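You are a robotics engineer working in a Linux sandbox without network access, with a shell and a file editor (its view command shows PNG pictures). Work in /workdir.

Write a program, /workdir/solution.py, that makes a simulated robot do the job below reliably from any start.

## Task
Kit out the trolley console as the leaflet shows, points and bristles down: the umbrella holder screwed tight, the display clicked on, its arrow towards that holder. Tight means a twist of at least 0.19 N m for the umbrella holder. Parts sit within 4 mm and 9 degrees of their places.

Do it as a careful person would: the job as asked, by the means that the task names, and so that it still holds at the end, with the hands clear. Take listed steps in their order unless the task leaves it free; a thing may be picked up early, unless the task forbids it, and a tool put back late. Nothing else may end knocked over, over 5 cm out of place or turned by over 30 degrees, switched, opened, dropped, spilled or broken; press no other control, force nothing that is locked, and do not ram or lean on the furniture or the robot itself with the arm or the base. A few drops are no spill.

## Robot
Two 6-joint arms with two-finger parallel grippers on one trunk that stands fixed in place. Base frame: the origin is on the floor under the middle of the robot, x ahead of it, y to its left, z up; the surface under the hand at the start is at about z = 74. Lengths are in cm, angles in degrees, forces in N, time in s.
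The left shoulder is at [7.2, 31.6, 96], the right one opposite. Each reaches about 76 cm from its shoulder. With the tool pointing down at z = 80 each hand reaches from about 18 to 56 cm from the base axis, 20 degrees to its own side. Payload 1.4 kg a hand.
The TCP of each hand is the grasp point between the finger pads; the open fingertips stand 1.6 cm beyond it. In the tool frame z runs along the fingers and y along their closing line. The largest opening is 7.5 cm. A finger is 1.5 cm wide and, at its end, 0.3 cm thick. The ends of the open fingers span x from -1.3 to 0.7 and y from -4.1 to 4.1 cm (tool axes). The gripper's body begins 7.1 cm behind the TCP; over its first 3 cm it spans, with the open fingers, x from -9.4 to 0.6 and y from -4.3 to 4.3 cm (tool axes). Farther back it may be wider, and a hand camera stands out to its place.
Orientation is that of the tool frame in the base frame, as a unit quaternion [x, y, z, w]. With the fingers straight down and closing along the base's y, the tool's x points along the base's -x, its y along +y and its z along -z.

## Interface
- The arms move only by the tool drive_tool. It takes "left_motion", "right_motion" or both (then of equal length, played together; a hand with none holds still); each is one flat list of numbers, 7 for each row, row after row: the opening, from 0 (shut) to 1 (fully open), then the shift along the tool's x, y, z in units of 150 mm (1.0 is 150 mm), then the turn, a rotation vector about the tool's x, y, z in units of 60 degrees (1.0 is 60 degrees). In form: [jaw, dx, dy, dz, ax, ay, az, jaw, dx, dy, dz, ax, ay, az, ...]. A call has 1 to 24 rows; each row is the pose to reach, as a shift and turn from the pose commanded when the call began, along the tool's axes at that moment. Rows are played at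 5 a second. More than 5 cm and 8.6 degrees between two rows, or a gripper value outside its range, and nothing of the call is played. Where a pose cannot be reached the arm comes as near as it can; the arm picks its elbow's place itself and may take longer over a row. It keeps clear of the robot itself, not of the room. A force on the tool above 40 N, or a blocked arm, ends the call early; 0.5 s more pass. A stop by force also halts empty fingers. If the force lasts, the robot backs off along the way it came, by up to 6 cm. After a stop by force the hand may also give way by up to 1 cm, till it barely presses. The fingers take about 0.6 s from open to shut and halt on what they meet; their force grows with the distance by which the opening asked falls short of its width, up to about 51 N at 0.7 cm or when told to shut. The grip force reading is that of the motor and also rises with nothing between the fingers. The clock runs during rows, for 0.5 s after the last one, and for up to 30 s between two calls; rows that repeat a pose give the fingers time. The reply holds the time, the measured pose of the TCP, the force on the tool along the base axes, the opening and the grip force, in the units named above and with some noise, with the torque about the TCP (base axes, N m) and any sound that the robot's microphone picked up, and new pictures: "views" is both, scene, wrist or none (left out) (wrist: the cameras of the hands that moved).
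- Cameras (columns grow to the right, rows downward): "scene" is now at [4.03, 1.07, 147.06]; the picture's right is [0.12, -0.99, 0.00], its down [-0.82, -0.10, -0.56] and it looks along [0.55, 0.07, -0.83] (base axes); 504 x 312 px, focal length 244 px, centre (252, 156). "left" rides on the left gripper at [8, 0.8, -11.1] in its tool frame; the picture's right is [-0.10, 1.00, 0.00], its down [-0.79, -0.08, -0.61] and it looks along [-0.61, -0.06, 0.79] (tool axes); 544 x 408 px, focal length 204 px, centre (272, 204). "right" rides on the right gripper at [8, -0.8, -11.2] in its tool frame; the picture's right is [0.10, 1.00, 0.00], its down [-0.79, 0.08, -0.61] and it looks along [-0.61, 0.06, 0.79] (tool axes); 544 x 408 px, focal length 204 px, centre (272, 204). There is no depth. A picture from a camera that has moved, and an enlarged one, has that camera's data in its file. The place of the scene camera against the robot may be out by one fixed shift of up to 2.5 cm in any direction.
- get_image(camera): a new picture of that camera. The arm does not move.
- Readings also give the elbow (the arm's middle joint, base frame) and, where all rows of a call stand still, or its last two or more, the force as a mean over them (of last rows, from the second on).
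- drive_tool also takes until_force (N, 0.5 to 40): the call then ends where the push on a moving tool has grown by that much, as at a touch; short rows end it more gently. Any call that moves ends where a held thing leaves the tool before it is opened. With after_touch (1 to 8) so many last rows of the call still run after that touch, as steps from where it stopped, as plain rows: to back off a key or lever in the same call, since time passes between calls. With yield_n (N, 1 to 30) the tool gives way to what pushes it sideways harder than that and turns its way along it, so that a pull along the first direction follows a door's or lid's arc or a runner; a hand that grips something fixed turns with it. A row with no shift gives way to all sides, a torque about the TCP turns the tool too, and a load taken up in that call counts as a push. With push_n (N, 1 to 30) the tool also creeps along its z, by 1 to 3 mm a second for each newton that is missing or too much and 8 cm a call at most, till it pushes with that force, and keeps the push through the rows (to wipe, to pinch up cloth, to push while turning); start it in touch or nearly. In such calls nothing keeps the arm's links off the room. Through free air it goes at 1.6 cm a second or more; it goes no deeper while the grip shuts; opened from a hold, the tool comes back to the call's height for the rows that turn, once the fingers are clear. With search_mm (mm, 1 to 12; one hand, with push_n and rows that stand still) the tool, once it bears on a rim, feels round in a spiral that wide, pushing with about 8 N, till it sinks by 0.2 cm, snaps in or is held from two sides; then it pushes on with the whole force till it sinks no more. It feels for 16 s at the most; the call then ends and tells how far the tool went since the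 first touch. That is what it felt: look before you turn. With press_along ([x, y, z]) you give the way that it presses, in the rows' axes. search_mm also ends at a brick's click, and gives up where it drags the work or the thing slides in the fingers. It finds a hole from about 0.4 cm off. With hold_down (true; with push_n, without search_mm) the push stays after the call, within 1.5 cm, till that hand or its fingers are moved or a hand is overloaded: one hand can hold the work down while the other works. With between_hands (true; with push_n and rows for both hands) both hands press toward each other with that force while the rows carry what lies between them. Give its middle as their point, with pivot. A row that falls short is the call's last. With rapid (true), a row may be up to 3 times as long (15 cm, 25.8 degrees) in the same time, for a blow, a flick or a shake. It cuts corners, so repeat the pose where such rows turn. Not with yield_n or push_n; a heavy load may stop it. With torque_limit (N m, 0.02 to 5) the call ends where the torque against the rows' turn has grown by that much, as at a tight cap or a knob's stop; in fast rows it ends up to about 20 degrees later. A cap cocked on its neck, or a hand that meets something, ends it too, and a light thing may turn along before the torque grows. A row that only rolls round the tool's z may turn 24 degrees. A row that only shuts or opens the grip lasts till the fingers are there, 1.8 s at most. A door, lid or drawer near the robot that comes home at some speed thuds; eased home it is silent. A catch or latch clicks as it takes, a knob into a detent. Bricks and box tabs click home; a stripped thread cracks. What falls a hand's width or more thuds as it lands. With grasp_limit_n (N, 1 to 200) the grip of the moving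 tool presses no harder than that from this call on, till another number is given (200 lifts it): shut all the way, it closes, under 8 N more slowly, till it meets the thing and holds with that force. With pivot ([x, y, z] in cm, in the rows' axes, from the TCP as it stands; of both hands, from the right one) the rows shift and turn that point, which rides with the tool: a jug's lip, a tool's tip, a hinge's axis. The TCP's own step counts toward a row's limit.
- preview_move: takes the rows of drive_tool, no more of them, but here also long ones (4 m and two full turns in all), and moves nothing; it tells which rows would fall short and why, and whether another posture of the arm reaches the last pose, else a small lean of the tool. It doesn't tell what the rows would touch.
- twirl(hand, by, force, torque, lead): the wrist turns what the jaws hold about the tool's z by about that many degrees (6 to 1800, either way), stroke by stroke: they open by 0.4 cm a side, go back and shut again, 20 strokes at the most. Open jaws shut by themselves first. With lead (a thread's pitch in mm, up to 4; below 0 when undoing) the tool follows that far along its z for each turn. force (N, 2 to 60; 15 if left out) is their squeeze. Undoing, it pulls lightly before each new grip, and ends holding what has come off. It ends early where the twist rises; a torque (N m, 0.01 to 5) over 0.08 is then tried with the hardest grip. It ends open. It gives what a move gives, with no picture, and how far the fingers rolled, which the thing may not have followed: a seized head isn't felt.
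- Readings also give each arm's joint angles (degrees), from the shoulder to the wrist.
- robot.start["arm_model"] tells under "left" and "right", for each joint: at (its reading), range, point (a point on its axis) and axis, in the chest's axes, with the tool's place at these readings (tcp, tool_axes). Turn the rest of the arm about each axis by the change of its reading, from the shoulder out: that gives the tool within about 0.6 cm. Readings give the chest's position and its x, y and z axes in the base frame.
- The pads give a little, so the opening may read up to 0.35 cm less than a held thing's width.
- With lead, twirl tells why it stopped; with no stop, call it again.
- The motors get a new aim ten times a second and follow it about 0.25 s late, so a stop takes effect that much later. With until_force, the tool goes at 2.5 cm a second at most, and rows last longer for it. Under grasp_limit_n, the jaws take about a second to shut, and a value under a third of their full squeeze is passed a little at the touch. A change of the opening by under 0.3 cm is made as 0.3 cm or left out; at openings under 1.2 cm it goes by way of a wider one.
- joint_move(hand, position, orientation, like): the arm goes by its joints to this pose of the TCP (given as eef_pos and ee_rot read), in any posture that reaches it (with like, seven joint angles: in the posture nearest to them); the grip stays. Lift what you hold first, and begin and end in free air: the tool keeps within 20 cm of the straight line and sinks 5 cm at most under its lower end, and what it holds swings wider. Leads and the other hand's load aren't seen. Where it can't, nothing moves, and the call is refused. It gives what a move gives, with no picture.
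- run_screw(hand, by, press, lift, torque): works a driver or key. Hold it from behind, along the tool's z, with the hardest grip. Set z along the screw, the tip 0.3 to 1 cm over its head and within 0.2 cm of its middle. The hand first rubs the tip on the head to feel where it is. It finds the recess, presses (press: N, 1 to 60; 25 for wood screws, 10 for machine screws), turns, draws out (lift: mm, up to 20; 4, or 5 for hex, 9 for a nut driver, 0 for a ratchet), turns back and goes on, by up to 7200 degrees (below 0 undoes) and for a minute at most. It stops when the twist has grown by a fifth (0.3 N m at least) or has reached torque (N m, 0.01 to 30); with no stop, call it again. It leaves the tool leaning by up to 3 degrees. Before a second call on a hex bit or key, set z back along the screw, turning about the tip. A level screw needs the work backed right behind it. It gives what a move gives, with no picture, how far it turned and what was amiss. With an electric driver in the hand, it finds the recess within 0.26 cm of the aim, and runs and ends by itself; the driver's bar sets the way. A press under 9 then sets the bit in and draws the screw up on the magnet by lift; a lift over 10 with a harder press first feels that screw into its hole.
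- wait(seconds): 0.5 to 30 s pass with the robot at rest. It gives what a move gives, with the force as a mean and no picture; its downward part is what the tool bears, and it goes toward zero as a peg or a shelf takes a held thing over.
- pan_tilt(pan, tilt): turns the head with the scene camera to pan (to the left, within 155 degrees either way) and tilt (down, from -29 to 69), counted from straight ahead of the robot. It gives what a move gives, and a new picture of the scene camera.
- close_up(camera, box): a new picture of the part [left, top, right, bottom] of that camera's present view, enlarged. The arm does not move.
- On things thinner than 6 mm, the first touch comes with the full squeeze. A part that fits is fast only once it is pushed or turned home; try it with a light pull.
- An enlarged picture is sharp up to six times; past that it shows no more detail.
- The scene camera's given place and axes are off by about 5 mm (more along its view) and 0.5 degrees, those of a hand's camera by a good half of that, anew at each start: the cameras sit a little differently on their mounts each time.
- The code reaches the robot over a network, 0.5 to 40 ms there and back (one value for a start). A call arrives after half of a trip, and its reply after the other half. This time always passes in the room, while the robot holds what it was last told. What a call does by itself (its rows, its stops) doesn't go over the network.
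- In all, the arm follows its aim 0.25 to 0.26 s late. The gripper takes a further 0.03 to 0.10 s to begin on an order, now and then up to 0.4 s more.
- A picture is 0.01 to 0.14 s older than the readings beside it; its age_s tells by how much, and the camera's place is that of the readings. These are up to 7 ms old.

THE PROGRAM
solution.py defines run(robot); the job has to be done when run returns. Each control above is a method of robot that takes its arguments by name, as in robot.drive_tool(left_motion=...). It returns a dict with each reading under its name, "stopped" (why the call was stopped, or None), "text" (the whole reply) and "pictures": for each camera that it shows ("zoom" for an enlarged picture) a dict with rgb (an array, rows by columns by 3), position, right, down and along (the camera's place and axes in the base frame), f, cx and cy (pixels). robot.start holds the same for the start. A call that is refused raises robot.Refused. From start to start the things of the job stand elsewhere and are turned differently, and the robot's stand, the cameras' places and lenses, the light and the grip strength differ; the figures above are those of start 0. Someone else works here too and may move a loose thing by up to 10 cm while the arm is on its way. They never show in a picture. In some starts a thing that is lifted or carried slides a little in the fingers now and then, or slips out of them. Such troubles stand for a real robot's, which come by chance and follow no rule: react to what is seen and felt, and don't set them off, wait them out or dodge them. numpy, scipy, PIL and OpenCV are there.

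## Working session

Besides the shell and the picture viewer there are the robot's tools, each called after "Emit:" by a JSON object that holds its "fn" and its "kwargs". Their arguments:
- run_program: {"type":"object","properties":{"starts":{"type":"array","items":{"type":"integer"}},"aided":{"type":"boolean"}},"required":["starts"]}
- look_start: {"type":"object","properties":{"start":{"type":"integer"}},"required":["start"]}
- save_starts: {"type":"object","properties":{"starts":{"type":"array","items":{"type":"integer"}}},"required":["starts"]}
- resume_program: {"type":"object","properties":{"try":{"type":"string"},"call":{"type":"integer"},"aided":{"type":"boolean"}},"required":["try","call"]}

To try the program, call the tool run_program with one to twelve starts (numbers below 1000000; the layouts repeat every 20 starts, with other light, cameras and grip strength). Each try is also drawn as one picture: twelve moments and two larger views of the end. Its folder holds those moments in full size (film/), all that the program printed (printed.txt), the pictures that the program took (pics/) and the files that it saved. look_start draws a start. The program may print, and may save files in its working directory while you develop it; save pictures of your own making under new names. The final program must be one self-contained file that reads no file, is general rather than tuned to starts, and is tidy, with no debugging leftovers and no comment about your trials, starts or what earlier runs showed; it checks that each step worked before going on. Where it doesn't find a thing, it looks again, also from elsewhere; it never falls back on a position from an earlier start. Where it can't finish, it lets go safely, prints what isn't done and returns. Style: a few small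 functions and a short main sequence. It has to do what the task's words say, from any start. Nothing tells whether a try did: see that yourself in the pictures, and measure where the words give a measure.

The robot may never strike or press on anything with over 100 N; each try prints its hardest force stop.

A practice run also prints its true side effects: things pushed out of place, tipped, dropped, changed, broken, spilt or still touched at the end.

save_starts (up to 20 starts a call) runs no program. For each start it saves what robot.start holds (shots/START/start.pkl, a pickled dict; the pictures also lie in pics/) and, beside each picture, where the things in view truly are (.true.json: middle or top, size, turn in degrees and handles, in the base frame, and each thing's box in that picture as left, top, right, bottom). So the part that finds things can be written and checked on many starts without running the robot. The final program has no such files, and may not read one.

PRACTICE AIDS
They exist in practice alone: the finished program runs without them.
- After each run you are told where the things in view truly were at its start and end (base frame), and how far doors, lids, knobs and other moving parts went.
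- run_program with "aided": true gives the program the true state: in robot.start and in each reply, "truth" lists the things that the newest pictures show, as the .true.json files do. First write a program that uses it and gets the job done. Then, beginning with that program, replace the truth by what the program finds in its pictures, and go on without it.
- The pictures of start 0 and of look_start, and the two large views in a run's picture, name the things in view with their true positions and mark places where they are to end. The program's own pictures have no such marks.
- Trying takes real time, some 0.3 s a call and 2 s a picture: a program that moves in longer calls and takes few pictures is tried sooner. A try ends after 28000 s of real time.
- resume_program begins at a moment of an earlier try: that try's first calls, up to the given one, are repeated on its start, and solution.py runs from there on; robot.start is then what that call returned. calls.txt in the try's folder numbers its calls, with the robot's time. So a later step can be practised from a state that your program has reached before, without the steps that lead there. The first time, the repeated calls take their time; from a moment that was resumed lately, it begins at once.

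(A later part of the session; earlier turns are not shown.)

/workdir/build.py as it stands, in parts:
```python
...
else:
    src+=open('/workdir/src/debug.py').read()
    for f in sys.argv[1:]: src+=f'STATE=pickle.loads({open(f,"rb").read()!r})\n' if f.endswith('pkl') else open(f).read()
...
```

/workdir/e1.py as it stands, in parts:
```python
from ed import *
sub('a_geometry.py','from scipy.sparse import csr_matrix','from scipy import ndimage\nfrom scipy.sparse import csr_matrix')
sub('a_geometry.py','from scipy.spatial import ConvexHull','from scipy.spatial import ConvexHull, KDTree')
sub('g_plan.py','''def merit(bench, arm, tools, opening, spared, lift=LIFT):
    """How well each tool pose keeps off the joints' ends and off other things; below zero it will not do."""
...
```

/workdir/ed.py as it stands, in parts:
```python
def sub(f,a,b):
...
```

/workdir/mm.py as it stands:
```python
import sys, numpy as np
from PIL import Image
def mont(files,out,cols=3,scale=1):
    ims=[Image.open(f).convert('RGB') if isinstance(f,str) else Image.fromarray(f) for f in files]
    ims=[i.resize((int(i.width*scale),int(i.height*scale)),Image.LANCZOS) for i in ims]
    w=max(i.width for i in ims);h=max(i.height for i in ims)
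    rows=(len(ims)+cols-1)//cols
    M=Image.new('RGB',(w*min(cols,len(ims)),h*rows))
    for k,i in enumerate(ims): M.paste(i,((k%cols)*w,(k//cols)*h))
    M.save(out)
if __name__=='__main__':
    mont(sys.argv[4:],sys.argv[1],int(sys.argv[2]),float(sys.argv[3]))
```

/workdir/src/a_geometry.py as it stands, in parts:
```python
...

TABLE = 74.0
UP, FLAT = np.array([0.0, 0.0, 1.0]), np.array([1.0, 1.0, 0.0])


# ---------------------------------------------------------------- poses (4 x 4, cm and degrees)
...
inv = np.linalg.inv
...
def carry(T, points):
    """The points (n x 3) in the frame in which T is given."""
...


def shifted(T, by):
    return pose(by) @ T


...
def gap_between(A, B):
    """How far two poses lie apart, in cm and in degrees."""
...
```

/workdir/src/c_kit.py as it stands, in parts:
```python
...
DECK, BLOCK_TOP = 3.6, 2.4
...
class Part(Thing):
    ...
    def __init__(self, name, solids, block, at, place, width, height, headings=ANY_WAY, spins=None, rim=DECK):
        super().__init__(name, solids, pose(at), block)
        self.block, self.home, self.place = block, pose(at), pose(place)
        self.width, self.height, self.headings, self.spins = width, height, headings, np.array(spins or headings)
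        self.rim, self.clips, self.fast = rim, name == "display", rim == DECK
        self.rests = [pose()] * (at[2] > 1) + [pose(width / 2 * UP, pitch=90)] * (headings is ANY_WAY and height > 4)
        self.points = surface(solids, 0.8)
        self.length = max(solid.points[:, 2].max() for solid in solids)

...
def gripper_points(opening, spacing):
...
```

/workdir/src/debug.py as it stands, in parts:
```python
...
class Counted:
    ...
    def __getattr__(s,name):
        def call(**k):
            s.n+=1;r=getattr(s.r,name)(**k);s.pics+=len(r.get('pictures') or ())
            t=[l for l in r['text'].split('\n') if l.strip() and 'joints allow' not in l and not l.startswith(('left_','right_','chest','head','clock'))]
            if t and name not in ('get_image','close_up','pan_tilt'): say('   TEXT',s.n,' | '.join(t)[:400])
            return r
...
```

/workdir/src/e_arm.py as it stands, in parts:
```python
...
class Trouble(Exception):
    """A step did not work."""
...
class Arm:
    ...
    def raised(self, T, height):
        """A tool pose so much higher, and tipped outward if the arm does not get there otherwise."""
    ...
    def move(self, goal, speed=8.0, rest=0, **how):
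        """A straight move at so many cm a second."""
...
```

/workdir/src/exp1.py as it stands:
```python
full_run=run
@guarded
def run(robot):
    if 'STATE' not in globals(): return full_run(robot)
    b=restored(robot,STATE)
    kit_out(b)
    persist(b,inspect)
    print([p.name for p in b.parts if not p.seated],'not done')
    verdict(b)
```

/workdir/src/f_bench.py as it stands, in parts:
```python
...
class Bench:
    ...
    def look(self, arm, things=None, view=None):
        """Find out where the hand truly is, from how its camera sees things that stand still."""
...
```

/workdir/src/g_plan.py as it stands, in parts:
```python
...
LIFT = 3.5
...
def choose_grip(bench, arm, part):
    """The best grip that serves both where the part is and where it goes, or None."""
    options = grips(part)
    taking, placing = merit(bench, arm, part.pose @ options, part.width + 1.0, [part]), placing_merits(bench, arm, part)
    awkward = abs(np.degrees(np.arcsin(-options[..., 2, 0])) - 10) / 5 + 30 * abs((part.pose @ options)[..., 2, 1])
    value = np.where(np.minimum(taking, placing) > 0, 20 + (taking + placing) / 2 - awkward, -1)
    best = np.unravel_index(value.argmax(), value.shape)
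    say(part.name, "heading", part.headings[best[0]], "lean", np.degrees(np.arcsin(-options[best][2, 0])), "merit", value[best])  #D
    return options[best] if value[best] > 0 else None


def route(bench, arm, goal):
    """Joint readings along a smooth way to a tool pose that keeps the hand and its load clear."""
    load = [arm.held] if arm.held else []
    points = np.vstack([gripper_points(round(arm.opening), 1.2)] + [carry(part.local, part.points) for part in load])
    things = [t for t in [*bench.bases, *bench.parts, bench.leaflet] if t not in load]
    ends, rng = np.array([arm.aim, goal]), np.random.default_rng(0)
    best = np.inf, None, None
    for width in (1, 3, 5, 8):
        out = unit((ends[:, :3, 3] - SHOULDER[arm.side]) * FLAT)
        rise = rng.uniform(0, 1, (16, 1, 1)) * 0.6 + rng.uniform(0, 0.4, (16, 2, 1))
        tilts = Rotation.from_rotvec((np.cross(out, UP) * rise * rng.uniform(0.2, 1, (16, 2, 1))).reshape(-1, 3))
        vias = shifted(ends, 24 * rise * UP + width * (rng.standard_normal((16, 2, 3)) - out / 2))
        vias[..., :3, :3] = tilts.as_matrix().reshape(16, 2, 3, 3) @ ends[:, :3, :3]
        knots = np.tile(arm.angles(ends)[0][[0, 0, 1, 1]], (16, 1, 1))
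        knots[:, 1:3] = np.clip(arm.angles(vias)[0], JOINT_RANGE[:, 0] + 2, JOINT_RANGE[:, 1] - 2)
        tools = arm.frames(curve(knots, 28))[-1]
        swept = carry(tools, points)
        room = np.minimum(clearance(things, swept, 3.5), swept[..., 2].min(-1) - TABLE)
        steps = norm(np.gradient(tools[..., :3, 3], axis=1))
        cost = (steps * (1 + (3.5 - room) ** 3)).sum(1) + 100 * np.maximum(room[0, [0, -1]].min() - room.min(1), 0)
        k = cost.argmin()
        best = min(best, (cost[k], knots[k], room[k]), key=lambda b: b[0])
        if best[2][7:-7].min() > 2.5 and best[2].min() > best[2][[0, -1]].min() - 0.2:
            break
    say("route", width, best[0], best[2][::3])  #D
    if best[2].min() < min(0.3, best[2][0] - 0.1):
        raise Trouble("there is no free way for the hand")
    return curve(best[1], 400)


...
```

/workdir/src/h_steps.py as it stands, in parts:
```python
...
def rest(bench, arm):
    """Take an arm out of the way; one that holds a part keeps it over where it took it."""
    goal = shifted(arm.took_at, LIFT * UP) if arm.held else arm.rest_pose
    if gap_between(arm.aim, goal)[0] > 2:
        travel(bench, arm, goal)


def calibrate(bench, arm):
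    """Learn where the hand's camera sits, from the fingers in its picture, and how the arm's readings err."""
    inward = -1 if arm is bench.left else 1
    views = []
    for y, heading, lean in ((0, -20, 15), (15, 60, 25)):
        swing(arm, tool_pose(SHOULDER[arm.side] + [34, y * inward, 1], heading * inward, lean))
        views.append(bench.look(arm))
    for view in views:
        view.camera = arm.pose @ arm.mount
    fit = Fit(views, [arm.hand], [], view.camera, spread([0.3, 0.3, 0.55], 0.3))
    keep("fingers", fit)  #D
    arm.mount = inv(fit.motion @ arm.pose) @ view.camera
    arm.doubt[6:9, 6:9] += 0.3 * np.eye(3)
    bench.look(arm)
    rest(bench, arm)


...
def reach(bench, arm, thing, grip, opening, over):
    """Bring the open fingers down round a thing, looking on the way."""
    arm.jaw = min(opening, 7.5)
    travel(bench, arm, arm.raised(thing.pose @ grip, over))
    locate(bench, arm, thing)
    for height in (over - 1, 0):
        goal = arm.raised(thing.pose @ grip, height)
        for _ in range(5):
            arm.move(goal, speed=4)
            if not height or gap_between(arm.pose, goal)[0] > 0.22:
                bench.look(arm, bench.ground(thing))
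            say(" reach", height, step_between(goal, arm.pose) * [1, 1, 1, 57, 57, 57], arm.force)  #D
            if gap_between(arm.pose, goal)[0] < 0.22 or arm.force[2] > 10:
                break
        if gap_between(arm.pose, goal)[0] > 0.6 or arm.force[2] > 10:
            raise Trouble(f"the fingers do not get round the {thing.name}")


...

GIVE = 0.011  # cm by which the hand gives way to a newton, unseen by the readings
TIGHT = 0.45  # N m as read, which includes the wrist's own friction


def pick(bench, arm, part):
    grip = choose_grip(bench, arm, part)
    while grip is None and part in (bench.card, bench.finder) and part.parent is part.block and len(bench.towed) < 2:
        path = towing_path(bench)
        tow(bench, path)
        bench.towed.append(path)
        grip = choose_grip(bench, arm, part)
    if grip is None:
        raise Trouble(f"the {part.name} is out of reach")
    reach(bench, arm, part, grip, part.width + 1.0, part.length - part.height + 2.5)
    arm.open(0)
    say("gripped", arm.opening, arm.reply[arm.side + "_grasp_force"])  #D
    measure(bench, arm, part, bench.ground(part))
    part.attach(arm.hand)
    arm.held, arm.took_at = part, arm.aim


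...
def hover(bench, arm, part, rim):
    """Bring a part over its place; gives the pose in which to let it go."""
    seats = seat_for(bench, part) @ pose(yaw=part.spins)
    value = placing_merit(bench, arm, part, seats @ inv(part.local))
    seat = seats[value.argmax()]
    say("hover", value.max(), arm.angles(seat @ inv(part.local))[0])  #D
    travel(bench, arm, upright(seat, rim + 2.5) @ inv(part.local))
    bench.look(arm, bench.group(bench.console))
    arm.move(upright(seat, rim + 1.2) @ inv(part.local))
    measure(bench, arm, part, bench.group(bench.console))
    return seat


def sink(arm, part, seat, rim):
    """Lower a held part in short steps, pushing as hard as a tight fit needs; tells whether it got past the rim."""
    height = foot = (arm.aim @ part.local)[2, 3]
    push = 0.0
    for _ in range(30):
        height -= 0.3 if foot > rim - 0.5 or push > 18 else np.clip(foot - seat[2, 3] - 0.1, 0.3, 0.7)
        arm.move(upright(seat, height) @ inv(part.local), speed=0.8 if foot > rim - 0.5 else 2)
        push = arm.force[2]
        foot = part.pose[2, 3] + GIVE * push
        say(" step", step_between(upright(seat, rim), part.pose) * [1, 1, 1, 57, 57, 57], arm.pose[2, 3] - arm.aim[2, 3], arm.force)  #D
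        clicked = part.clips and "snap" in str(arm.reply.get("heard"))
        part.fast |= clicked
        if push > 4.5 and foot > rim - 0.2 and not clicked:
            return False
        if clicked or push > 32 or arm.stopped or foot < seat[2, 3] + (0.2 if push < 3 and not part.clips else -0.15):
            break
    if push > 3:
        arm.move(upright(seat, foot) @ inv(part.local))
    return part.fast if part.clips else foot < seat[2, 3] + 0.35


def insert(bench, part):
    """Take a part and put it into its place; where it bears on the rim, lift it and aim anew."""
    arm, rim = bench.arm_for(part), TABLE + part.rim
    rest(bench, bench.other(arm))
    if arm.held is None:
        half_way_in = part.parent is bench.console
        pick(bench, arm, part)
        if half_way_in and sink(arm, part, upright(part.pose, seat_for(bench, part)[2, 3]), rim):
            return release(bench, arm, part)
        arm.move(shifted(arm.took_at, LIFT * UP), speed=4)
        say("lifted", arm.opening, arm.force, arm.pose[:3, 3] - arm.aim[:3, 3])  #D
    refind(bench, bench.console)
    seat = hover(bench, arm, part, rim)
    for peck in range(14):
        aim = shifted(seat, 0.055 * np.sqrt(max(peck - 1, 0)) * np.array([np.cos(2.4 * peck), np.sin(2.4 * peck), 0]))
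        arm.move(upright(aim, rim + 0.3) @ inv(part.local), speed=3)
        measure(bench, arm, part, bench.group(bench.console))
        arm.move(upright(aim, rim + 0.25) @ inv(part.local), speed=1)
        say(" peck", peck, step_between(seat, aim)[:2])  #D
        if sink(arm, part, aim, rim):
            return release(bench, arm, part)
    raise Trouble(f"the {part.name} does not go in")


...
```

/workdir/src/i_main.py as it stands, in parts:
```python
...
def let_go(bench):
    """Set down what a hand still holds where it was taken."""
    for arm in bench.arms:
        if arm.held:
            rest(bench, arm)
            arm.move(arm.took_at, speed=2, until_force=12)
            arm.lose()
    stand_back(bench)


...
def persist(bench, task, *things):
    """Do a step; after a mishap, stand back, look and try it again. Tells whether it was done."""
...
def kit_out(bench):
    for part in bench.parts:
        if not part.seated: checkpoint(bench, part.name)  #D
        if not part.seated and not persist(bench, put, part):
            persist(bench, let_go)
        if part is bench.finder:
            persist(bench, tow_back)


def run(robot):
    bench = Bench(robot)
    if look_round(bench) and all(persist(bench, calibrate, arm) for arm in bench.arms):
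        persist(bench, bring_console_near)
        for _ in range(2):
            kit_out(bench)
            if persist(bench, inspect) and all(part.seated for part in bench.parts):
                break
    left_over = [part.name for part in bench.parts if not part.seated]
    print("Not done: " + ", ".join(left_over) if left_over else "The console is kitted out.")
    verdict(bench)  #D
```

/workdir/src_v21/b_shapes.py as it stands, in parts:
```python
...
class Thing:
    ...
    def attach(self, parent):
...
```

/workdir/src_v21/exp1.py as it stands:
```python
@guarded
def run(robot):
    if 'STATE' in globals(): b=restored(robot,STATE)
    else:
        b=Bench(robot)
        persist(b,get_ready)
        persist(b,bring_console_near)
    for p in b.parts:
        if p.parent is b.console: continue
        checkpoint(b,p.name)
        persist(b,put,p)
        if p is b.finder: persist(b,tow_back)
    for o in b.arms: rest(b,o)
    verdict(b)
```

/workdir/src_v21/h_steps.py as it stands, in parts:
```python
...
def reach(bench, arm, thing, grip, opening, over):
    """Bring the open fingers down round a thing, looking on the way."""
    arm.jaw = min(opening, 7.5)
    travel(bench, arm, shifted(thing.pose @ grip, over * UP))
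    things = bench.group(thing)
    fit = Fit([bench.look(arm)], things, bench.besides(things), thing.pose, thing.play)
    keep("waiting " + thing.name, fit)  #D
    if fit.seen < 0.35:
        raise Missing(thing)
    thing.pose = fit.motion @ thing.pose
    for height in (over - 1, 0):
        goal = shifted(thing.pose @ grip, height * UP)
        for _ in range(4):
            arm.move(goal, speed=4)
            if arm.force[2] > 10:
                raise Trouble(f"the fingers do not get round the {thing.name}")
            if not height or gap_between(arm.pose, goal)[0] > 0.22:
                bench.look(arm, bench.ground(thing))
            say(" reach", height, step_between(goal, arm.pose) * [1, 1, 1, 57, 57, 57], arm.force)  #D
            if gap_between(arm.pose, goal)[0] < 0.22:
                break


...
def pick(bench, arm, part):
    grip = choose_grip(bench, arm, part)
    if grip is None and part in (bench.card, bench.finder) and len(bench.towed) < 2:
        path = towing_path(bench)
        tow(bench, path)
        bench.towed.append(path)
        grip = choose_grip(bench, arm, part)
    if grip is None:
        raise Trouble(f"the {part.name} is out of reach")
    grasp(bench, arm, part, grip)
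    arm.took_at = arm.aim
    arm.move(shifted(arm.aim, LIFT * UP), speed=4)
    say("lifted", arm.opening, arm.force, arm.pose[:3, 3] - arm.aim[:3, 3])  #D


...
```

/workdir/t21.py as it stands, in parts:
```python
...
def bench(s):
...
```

Emit:
{"fn": "run_program", "kwargs": {"starts": [24,30,34,25], "aided": true}}

```text
start 24: the program ran to its end; ended at 658 s after 847 calls; force stops 0; side effects: tc tee2 is still touched; picture: runs/024_start24/film.png
truly, at the start (base frame, cm): trolley console middle [60.4, -5.0, 76.4], turned -166.0 degrees; match ball middle [64.7, 14.8, 78.0], turned -178.0 degrees; match ball middle [64.3, 27.2, 78.0], turned -128.0 degrees; match ball middle [64.5, 21.0, 78.0], turned -78.0 degrees; long tee middle [47.5, 27.0, 77.9], turned -88.0 degrees; long tee middle [47.8, 18.2, 77.9], turned -88.0 degrees; long tee middle [48.0, 13.8, 77.9], turned -88.0 degrees; long tee middle [52.1, 22.8, 77.9], turned -88.0 degrees; short tee middle [47.6, 22.6, 77.1], turned -88.0 degrees; short tee middle [52.0, 27.2, 77.1], turned -88.0 degrees; score pencil middle [52.2, 18.5, 78.9], turned -88.0 degrees; marker pen middle [52.5, 14.0, 79.2], turned -88.0 degrees; marker chip middle [57.9, 16.4, 76.4], turned -88.0 degrees; marker chip middle [57.5, 25.4, 76.4], turned -88.0 degrees; pitch fork middle [38.3, -25.4, 78.2], turned -89.0 degrees; groove cleaner middle [38.3, -30.4, 78.9], turned -89.0 degrees
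truly, at the end (base frame, cm): trolley console middle [43.4, -4.8, 76.4], turned -95.0 degrees; match ball middle [64.7, 14.8, 78.0], turned -178.0 degrees; match ball middle [44.1, 5.3, 78.1], turned 67.0 degrees; match ball middle [64.5, 21.0, 78.0], turned -78.0 degrees; long tee middle [47.5, 27.0, 77.9], turned -88.0 degrees; long tee middle [47.8, 18.2, 77.9], turned -88.0 degrees; long tee middle [11.7, -4.3, 14.4], turned 83.0 degrees; long tee middle [52.1, 22.8, 77.9], turned -88.0 degrees; short tee middle [40.4, -4.9, 79.5], turned -57.0 degrees; short tee middle [52.0, 27.2, 77.1], turned -88.0 degrees; score pencil middle [45.0, 0.4, 79.2], turned -125.0 degrees; marker pen middle [63.1, -7.0, 74.7], turned -96.0 degrees; marker chip middle [57.9, 16.2, 76.4], turned -88.0 degrees; marker chip middle [57.6, 25.4, 76.4], turned -88.0 degrees; pitch fork middle [38.3, -25.4, 78.2], turned -89.0 degrees; groove cleaner middle [40.0, -11.7, 79.4], turned 49.0 degrees

start 30: the program ran to its end; ended at 1030 s after 1215 calls; force stops 1, the hardest at 48 N; side effects: tc ball1 on the floor; picture: runs/024_start30/film.png
truly, at the start (base frame, cm): trolley console middle [58.0, -0.3, 76.4], turned 158.0 degrees; match ball middle [63.8, 26.2, 78.0], turned -160.0 degrees; match ball middle [59.7, 37.9, 78.0], turned -110.0 degrees; match ball middle [61.7, 32.0, 78.0], turned -60.0 degrees; long tee middle [43.7, 32.6, 77.9], turned -70.0 degrees; long tee middle [46.7, 24.3, 77.9], turned -70.0 degrees; long tee middle [48.1, 20.2, 77.9], turned -70.0 degrees; long tee middle [49.4, 30.0, 77.9], turned -70.0 degrees; short tee middle [45.2, 28.5, 77.1], turned -70.0 degrees; short tee middle [47.9, 34.1, 77.1], turned -70.0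 degrees; score pencil middle [50.8, 25.9, 78.9], turned -70.0 degrees; marker pen middle [52.4, 21.7, 79.2], turned -70.0 degrees; marker chip middle [56.8, 25.6, 76.4], turned -70.0 degrees; marker chip middle [53.8, 34.0, 76.4], turned -70.0 degrees; pitch fork middle [51.4, -28.2, 78.2], turned -80.0 degrees; groove cleaner middle [52.2, -33.1, 78.9], turned -80.0 degrees
truly, at the end (base frame, cm): trolley console middle [43.0, 0.6, 76.4], turned -97.0 degrees; match ball middle [63.8, 26.2, 78.0], turned -160.0 degrees; match ball middle [36.9, -92.4, 2.1], turned 8.0 degrees; match ball middle [61.7, 32.0, 78.0], turned -60.0 degrees; long tee middle [43.8, 32.5, 77.9], turned -70.0 degrees; long tee middle [46.5, 24.1, 77.9], turned -70.0 degrees; long tee middle [42.2, 17.1, 74.4], turned 122.0 degrees; long tee middle [49.4, 29.9, 77.9], turned -70.0 degrees; short tee middle [35.4, -6.5, 79.3], turned -39.0 degrees; short tee middle [47.9, 34.1, 77.1], turned -70.0 degrees; score pencil middle [44.7, 5.9, 79.2], turned -68.0 degrees; marker pen middle [45.8, 15.0, 74.7], turned -93.0 degrees; marker chip middle [56.8, 25.5, 76.4], turned -70.0 degrees; marker chip middle [53.8, 34.0, 76.4], turned -70.0 degrees; pitch fork middle [51.4, -28.2, 78.2], turned -80.0 degrees; groove cleaner middle [39.4, -6.2, 79.4], turned 92.0 degrees

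start 34: the program ran to its end; ended at 611 s after 530 calls; force stops 0; side effects: none; picture: runs/024_start34/film.png
truly, at the start (base frame, cm): trolley console middle [49.6, -18.5, 76.4], turned -169.0 degrees; match ball middle [56.7, 4.8, 78.0], turned 154.0 degrees; match ball middle [62.1, 15.9, 78.0], turned -156.0 degrees; match ball middle [59.4, 10.4, 78.0], turned -106.0 degrees; long tee middle [47.1, 23.6, 77.9], turned -116.0 degrees; long tee middle [43.3, 15.6, 77.9], turned -116.0 degrees; long tee middle [41.4, 11.7, 77.9], turned -116.0 degrees; long tee middle [49.3, 17.7, 77.9], turned -116.0 degrees; short tee middle [45.2, 19.6, 77.1], turned -116.0 degrees; score pencil middle [47.3, 13.8, 78.9], turned -116.0 degrees; marker pen middle [45.5, 9.7, 79.2], turned -116.0 degrees; marker chip middle [51.4, 9.3, 76.4], turned -116.0 degrees; marker chip middle [55.2, 17.4, 76.4], turned -116.0 degrees; pitch fork middle [36.3, -38.0, 78.2], turned -94.0 degrees; groove cleaner middle [35.9, -42.9, 78.9], turned -94.0 degrees; laser finder middle [47.7, -40.1, 81.5], turned -94.0 degrees
truly, at the end (base frame, cm): trolley console middle [38.3, -9.0, 76.4], turned -95.0 degrees; match ball middle [56.7, 4.8, 78.0], turned 154.0 degrees; match ball middle [39.3, 1.0, 78.1], turned -145.0 degrees; match ball middle [59.4, 10.4, 78.0], turned -106.0 degrees; long tee middle [47.1, 23.6, 77.9], turned -116.0 degrees; long tee middle [43.3, 15.6, 77.9], turned -116.0 degrees; long tee middle [38.9, 6.5, 74.4], turned -130.0 degrees; long tee middle [49.3, 17.7, 77.9], turned -116.0 degrees; short tee middle [31.0, -17.0, 78.0], turned -22.0 degrees; short tee middle [51.2, 21.6, 77.1], turned -116.0 degrees; score pencil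 middle [40.0, -3.8, 79.3], turned 55.0 degrees; marker pen middle [46.8, 7.7, 77.6], turned 143.0 degrees; marker chip middle [51.4, 9.3, 76.4], turned -116.0 degrees; marker chip middle [55.2, 17.4, 76.4], turned -116.0 degrees; pitch fork middle [36.3, -38.0, 78.2], turned -94.0 degrees; groove cleaner middle [35.6, -34.7, 77.2], turned -103.0 degrees

start 25: the program ran to its end; ended at 549 s after 642 calls; force stops 5, the hardest at 49 N; side effects: tc brush is still touched; picture: runs/024_start25/film.png
truly, at the start (base frame, cm): trolley console middle [52.0, -3.8, 76.4], turned -5.0 degrees; match ball middle [62.9, 12.9, 78.0], turned 173.0 degrees; match ball middle [64.3, 25.2, 78.0], turned -137.0 degrees; match ball middle [63.6, 19.1, 78.0], turned -87.0 degrees; long tee middle [47.7, 27.6, 77.9], turned -97.0 degrees; long tee middle [46.6, 18.9, 77.9], turned -97.0 degrees; long tee middle [46.1, 14.5, 77.9], turned -97.0 degrees; long tee middle [51.6, 22.7, 77.9], turned -97.0 degrees; short tee middle [47.2, 23.3, 77.1], turned -97.0 degrees; short tee middle [52.2, 27.1, 77.1], turned -97.0 degrees; score pencil middle [51.0, 18.5, 78.9], turned -97.0 degrees; marker pen middle [50.6, 14.0, 79.2], turned -97.0 degrees; marker chip middle [57.4, 24.4, 76.4], turned -97.0 degrees; pitch fork middle [38.5, -21.8, 78.2], turned -103.0 degrees; groove cleaner middle [37.3, -26.6, 78.9], turned -103.0 degrees; laser finder middle [49.4, -25.7, 81.5], turned -103.0 degrees
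truly, at the end (base frame, cm): trolley console middle [41.2, -3.0, 76.4], turned -96.0 degrees; match ball middle [62.9, 12.9, 78.0], turned 173.0 degrees; match ball middle [42.1, 7.1, 78.1], turned -179.0 degrees; match ball middle [63.6, 19.1, 78.0], turned -87.0 degrees; long tee middle [47.7, 27.6, 77.9], turned -97.0 degrees; long tee middle [46.6, 18.9, 77.9], turned -97.0 degrees; long tee middle [34.9, 0.3, 77.9], turned -117.0 degrees; long tee middle [51.6, 22.7, 77.9], turned -97.0 degrees; short tee middle [36.5, 22.2, 74.4], turned -82.0 degrees; short tee middle [52.2, 27.1, 77.1], turned -97.0 degrees; score pencil middle [37.7, 14.9, 74.4], turned -161.0 degrees; marker pen middle [47.8, 12.3, 77.8], turned 167.0 degrees; marker chip middle [56.3, 15.5, 76.4], turned -97.0 degrees; marker chip middle [57.4, 24.4, 76.4], turned -97.0 degrees; pitch fork middle [38.5, -21.8, 78.2], turned -103.0 degrees; laser finder middle [49.4, -25.7, 81.5], turned -103.0 degrees
```

```bash
cd /workdir && cat > dr <<'E'
#!/bin/bash
for d in /workdir/runs/$1_*; do echo; echo "## $(basename $d)"; sed 's/  */ /g; s/\b0\././g; s/\[ /[/g; s/ \]/]/g' $d/printed.txt | awk '/^=====/{printf "\n%s %s %s:",$2,$3,$(NF-2);last=""} /^ *\[[0-9]+\]/{n=$1} /sought/{printf " S%s",$2} /^ peck/{printf "p"} /^lifted/{printf " L"} /\] seated/{printf " seated"} /FAILED/{printf " FAILED"} /^Trouble/&&!/test drop/{t=$(NF-3)" "$(NF-2)" "$(NF-1)" "$NF; if(/get round/)t="round"; if(t!=last)printf " %s%s",n,t; else printf " ,,";last=t}'; done; echo
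E
chmod +x dr; ./dr 024 | cut -c1-420
```

```text
## 024_start24

display call 76: L seated
yellow ball 118: L Lp seated
marker pen 175: L S.76 [64]is out of reach ,, ,, ,, FAILED
score pencil 222: L S.74 Lp seated
groove cleaner 288: L S.73 Lp seated
short tee 356: L S.00 S.03 S.36 S.30 S.31 S.37 S.00 [165]not where it was S.00 S.02 S.39 S.29 S.34 S.36 S.00 ,, S.00 S.35 S.38 S.28 S.39 S.36 S.00 ,, S.00 S.35 S.36 S.30 S.35 S.39 S.00 ,, FAILED
long tee 603: L S.45 S.45 S.35 S.34 S.29 S.32 S.01 [346]not where it was S.47 S.45 S.36 S.31 S.34 S.33 S.01 ,, S.43 S.46 S.36 S.34 S.33 S.32 S.01 ,, S.43 S.42 S.35 S.33 S.31 S.33 S.01 ,, FAILED
## 024_start25

display call 55: [12]way for the hand ,, ,, ,, ,, FAILED
yellow ball 75: L S.94 Lp seated
marker pen 140: L S.90 [53]is out of reach ,, ,, ,, FAILED
score pencil 187: L S.86 [71]round ,, ,, ,, FAILED
groove cleaner 297: L S.20 S.23 S.34 S.20 S.37 S.38 S.28 [139]not where it was S.22 S.18 S.34 S.23 S.39 S.37 S.31 ,, S.21 S.24 S.34 S.19 S.37 S.38 S.36 ,, S.22 S.22 S.35 S.22 S.38 S.38 S.31 ,, FAILED
short tee 545: L S.77 [284]is out of reach ,, ,, ,, FAILED
long tee 593: L S.96 [297]is out of reach ,, ,, ,, FAILED
## 024_start30

display call 54: L S.53 S.09 S.10 S.53 S.15 S.28 S.29 [60]not where it was S.53 S.09 S.11 S.52 S.15 S.28 S.28 ,, S.53 S.09 S.10 S.52 S.15 S.27 S.28 ,, S.52 S.08 S.11 S.52 S.14 S.27 S.28 ,, FAILED
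yellow ball 299: L S.14 S.19 S.26 S.38 S.22 S.34 S.20 [242]not where it was S.14 S.18 S.25 S.37 S.21 S.34 S.19 ,, S.15 S.17 S.26 S.38 S.18 S.34 S.19 ,, S.15 S.18 S.26 S.39 S.21 S.33 S.18 ,, FAILED
marker pen 544: L S.96 [387]is out of reach ,, ,, ,, FAILED
score pencil 592: L S.83 Lp seated
groove cleaner 656: L S.52 S.53 S.28 S.76 Lp seated
short tee 746: L S.86 Lpppp [490]not where they werepppppppppppppp [521]does not go inppppp seated [536]not where it was S.67 Lpp [558]not where they were FAILED
long tee 1146: [561]round L S.88 [578]is out of reach ,, ,, FAILED
## 024_start34

display call 48: L Lp seated
yellow ball 101: L S.96 Lp seated
marker pen 165: L S.94 [70]is out of reach ,, ,, ,, FAILED
score pencil 212: L S.68 Lp seated
groove cleaner 298: L S.73 [112]stopped on its way ,, ,, ,, FAILED
short tee 370: L S.47 S.64 [135]not where it was S.91 Lp seated
long tee 482: L S.80 [169]is out of reach ,, ,, ,, FAILED
```

```bash
cd /workdir && python3 mm.py pics/m1.png 2 1.25 $(for s in 24 25 30 34; do ls runs/024_start$s/s0*.jpg | tail -1; done); ./lg 25 024 | grep -E "route|pinch|display head" | sed -n 3,10p | cut -c1-100;  N=12 X='look|confirm|refind' ./pt 24 display 024 | tail -5; N=40 X='look|confirm|refind|reach|route' ./pt 24 display 024 | tail -12
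```

```text
pinch left 4.60 [.08 6.48] 14 [40.5 -3.] -95.00
route 1 70.39 [3.5 3.5 3.5 3.5 3.5 3.5 3.5 3.35 3.42 2.65]
route 1 80.02 [1.5 2.19 3.5 3.5 3.5 3.5 3.5 3.5 3.5 3.5]
display heading 180 lean 8.00 merit 46.43
route 3 76.94 [3.5 3.5 3.5 3.5 3.5 3.5 3.5 3.5 1.23 .27]
display heading 180 lean 8.00 merit 46.43
route 3 76.95 [3.5 3.5 3.5 3.5 3.5 3.5 3.5 3.5 1.23 .27]
display heading 180 lean 8.00 merit 46.43
 [23] display .79 252 [-.02 -.04 -.03 -.03 .31 .17]
lifted 4.28 [.6 . -2.1] [. -.01 -.17]
route 1 55.14 [1.72 2.17 2.44 3.5 3.5 3.5 3.5 3.5 3.5 2.53]
DROP display 372 [43.41 -14.9 82.15]
Trouble: test drop
lifted 4.28 [.6 . -2.1] [. -.01 -.17]
DROP display 372 [43.41 -14.9 82.15]
Trouble: test drop
display heading 90 lean 8.00 merit 48.10
 [26] waiting display .71 129 [.02 -. . . . -.11]
gripped 4.32 56.10
 [29] display .80 300 [.01 .04 -.08 .56 .09 -.13]
 step [.01 -.06 -.44 -.3 .09 .02] .17 [1.6 .7 8.7]
 step [.01 -.06 -.46 -.3 .09 .02] .45 [-1.3 -.6 9.]
 TEXT 113 heard: snap
 step [-.03 -.1 -.6 -.41 -.04 .13] .60 [2.6 .2 14.2]
 [31] seated display .72 339 [.02 -.06 .15 -.71 .08 .11]
```

View /workdir/pics/m1.png

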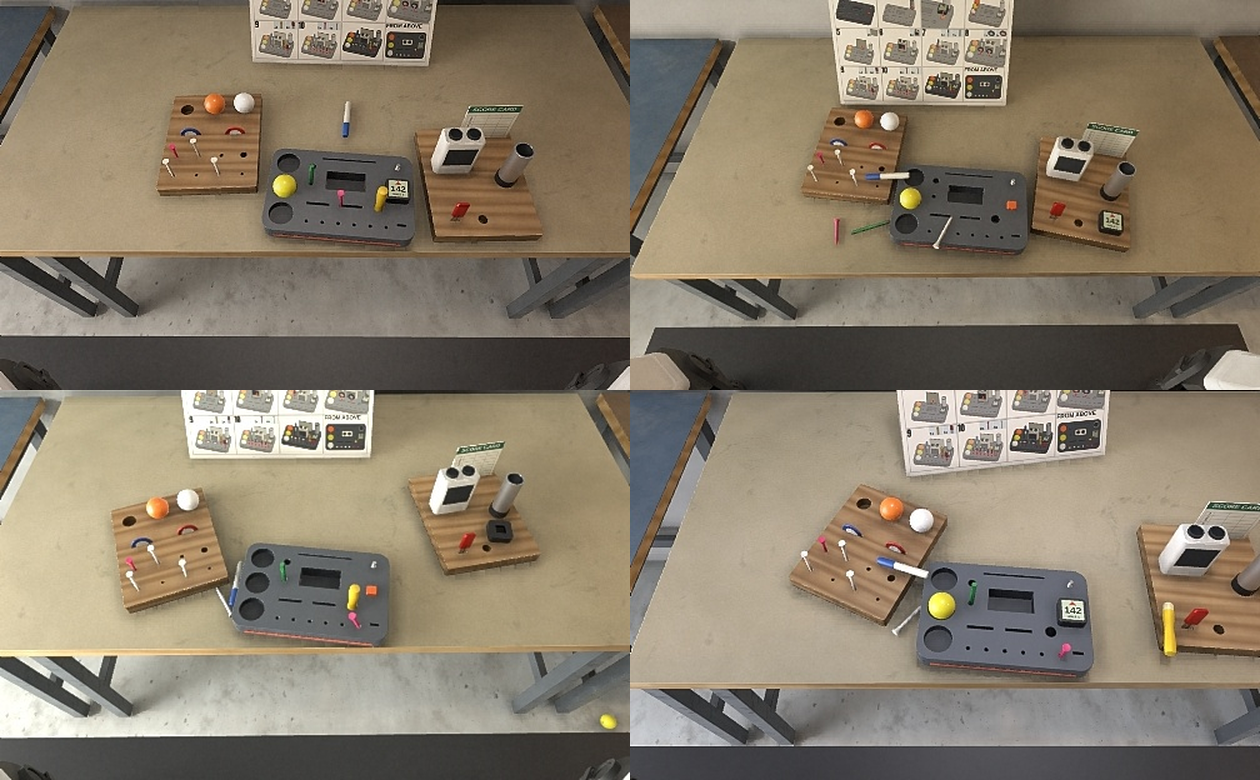

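```bash
cd /workdir && N=200 X='look|confirm|refind|route' W=150 ./pt 25 pencil 024 | awk '/sought/{on=1} on' | head -12; N=200 X='look|confirm|refind' W=170 ./pt 34 cleaner 024 | awk '/sought/{on=1} on' | head -5;  N=900 X='confirm|refind|route|reach' W=100 ./pt 30 "short tee" 024 | awk '/sought/{n++} n==2' | tail -32 | awk 'NR<4||NR>12'
```

```text
 sought .86 [37.32 14.55 74.35] [-.33 .95 .]
score pencil heading 0 lean 50.00 merit 39.91
 wider .84 .80
 [70] waiting score pencil .80 223 [-.08 .07 .09 .03 -.15 1.33]
 reach 2.60 [-.04 .06 -.03 .14 -.15 .11] [. .1 3.1]
 reach 0 [.31 -.07 -.3 .06 -.05 .27] [-6.8 1. 17.5]
Trouble: the fingers do not get round the score pencil
score pencil heading 0 lean 50.00 merit 39.73
 wider .84 .80
 [74] waiting score pencil .80 221 [-.02 .01 -.01 .11 .18 3.73]
 reach 2.60 [.05 -.07 -.08 .03 .15 .1] [-1.7 -1.3 1.9]
 reach 0 [.52 .02 -.71 -.25 .86 -.24] [-8.4 6. 33.3]
 sought .73 [35.97 -35.16 77.3] [-.97 .22 .01]
groove cleaner heading 180 lean -50.00 merit 35.30
route 1 27.56 [3.5 3.5 3.5 3.5 3.5 3.5 3.5 3.5 2.86 2.58]
 TEXT 335 right hand out of reach, approached as far as the arm can: row 14 (row 14: the arm would meet the robot's body; short by 1.0 cm and 2.0 degrees)
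Trouble: the arm was stopped on its way
 step [2.19 -.07 -1.78 -.43 -13.4 .73] 4.44 [-2.8 -12.7 21.2]
 TEXT 1122 stops so far: 1
 step [2.25 -.09 -1.78 -.6 -14.16 .61] 4.70 [-2.4 -11.7 21.9]
 step [2.68 .1 -2.13 -.4 -17.23 1.15] 5.71 [-10.6 -15.8 33.6]
 TEXT 1128 stops so far: 1
 TEXT 1129 stops so far: 1
 [558] look .22 598 [-.24 -.01 -.15 .02 -.1 .02]
Trouble: things are not where they were
 TRUTH match ball [36.9, -92.4, 2.1] 8.00 173
 TRUTH marker pen [45.9, 16.1, 74.7] 82.00 89
FAILED
 TEXT 1132 stops so far: 1
 TEXT 1133 stops so far: 1
 TEXT 1134 stops so far: 1 | stopped in row 2 (right hand): the force on the tool changed by as much
 TEXT 1135 stops so far: 1
 TEXT 1136 stops so far: 1
 TEXT 1137 stops so far: 1
 TEXT 1138 stops so far: 1
 TEXT 1139 stops so far: 1
 TEXT 1140 stops so far: 1
 TEXT 1141 stops so far: 1
 TEXT 1142 stops so far: 1
 TEXT 1143 stops so far: 1
```

```bash
cd /workdir && python3 - <<'E'
from ed import *
sub('g_plan.py','''    points = np.vstack([gripper_points(round(arm.opening), 1.2)] + [carry(part.local, part.points) for part in load])
''','''    points = [gripper_points(round(arm.opening if load else arm.jaw), 1.2)] + [carry(part.local, part.points) for part in load]
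''')
sub('g_plan.py','swept = carry(tools, points)','swept = carry(tools, np.vstack(points))')
sub('g_plan.py','min(0.3, best[2][0] - 0.1)','min(0.15, best[2][0] - 0.1)')
sub('g_plan.py','''    value = np.where(np.minimum(taking, placing) > 0, 20 + (taking + placing) / 2 - awkward, -1)
''','''    awkward += sum(6 * (abs(options - tried)[..., :3, :3].max((-2, -1)) < 0.1) for tried in part.tried)
    value = np.where(np.minimum(taking, placing) > 0, 100 + (taking + placing) / 2 - awkward, -1)
''')
sub('g_plan.py','"""The best grip that serves both where the part is and where it goes, or None."""','"""The best grip that serves both where the part is and where it goes, rather one not yet tried; or None."""')
sub('c_kit.py','self.rim, self.clips, self.fast = rim, name == "display", rim == DECK','self.rim, self.clips, self.fast, self.tried = rim, name == "display", rim == DECK, []')
sub('h_steps.py','''    reach(bench, arm, part, grip, part.width + 1.0, part.length''','''    part.tried.append(grip)
    reach(bench, arm, part, grip, part.width + 1.0, part.length''')
sub('h_steps.py','''            arm.move(goal, speed=4)
            if not height or gap_between(arm.pose, goal)[0] > 0.22:''','''            touched = arm.move(goal, speed=4) or arm.force[2] > 10
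            if touched:
                arm.move(shifted(arm.pose, GIVE * arm.force))
            if not height or gap_between(arm.pose, goal)[0] > 0.22:''')
sub('h_steps.py','''< 0.22 or arm.force[2] > 10:
                break
        if gap_between(arm.pose, goal)[0] > 0.6 or arm.force[2] > 10:''','''< 0.22 or touched:
                break
        if gap_between(arm.pose, goal)[0] > 0.6:''')
sub('h_steps.py','''GIVE = 0.011  # cm by which the hand gives way to a newton, unseen by the readings
TIGHT = 0.45  # N m as read, which includes the wrist's own friction


''','')
sub('a_geometry.py','''TABLE = 74.0
''','''TABLE = 74.0
GIVE = 0.011  # cm by which a hand gives way to a newton, unseen by the readings
TIGHT = 0.45  # N m as read, which includes the wrist's own friction
''')
sub('h_steps.py','''        if clicked or push > 32 or arm.stopped or foot < seat[2, 3] + (0.2 if push < 3 and not part.clips else -0.15):
            break
''','''        strained = push > 32 or arm.stopped or gap_between(arm.pose, arm.aim)[1] > 6
        if clicked or strained or foot < seat[2, 3] + (0.2 if push < 3 and not part.clips else -0.15):
            break
''')
sub('h_steps.py','else foot < seat[2, 3] + 0.35','else foot < max(seat[2, 3] + 0.35, rim - 1.5)')
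sub('h_steps.py','''    seat = seats[value.argmax()]
''','''    seat = seats[value.argmax()]
    if value.max() < -2:
        raise Trouble(f"the place of the {part.name} is out of reach")
''')
sub('h_steps.py','''    part.attach(arm.hand)
    arm.held, arm.took_at = part, arm.aim
''','''    part.attach(arm.hand)
    arm.held, part.taken_from = part, part.pose
''')
sub('h_steps.py','arm.move(shifted(arm.took_at, LIFT * UP), speed=4)','arm.move(shifted(arm.aim, LIFT * UP), speed=4)')
sub('h_steps.py','shifted(arm.took_at, LIFT * UP) if arm.held','arm.raised(arm.held.taken_from @ inv(arm.held.local), LIFT) if arm.held')
sub('i_main.py','''            arm.move(arm.took_at, speed=2, until_force=12)
''','''            bench.look(arm)
            arm.move(arm.held.taken_from @ inv(arm.held.local), speed=2, until_force=12)
''')
sub('i_main.py','''        if not part.seated and not persist(bench, put, part):
            persist(bench, let_go)
''','''        for _ in range(2):
            if not part.seated and not persist(bench, put, part):
                persist(bench, let_go)
''')
sub('i_main.py','range(5)','range(4)')
sub('debug.py',"not l.startswith(('left_',","not l.startswith(('stops so','left_',")
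E
cat runs/021*/printed.txt runs/023*/printed.txt | grep -E "^ step" | sed 's/[][]/ /g' | awk '{r=sqrt($5^2+$6^2+$7^2); if(r>m)m=r; if(r>3)n++} END{print m,n,NR}'; python3 build.py src/exp1.py
```

```text
1.78213  1244
1604 lines
```

```bash
cd /workdir && sed -i 's/arm.aim)\[1\] > 6/arm.aim)[1] > 4/' src/h_steps.py && python3 build.py src/exp1.py
```

```text
1604 lines
```

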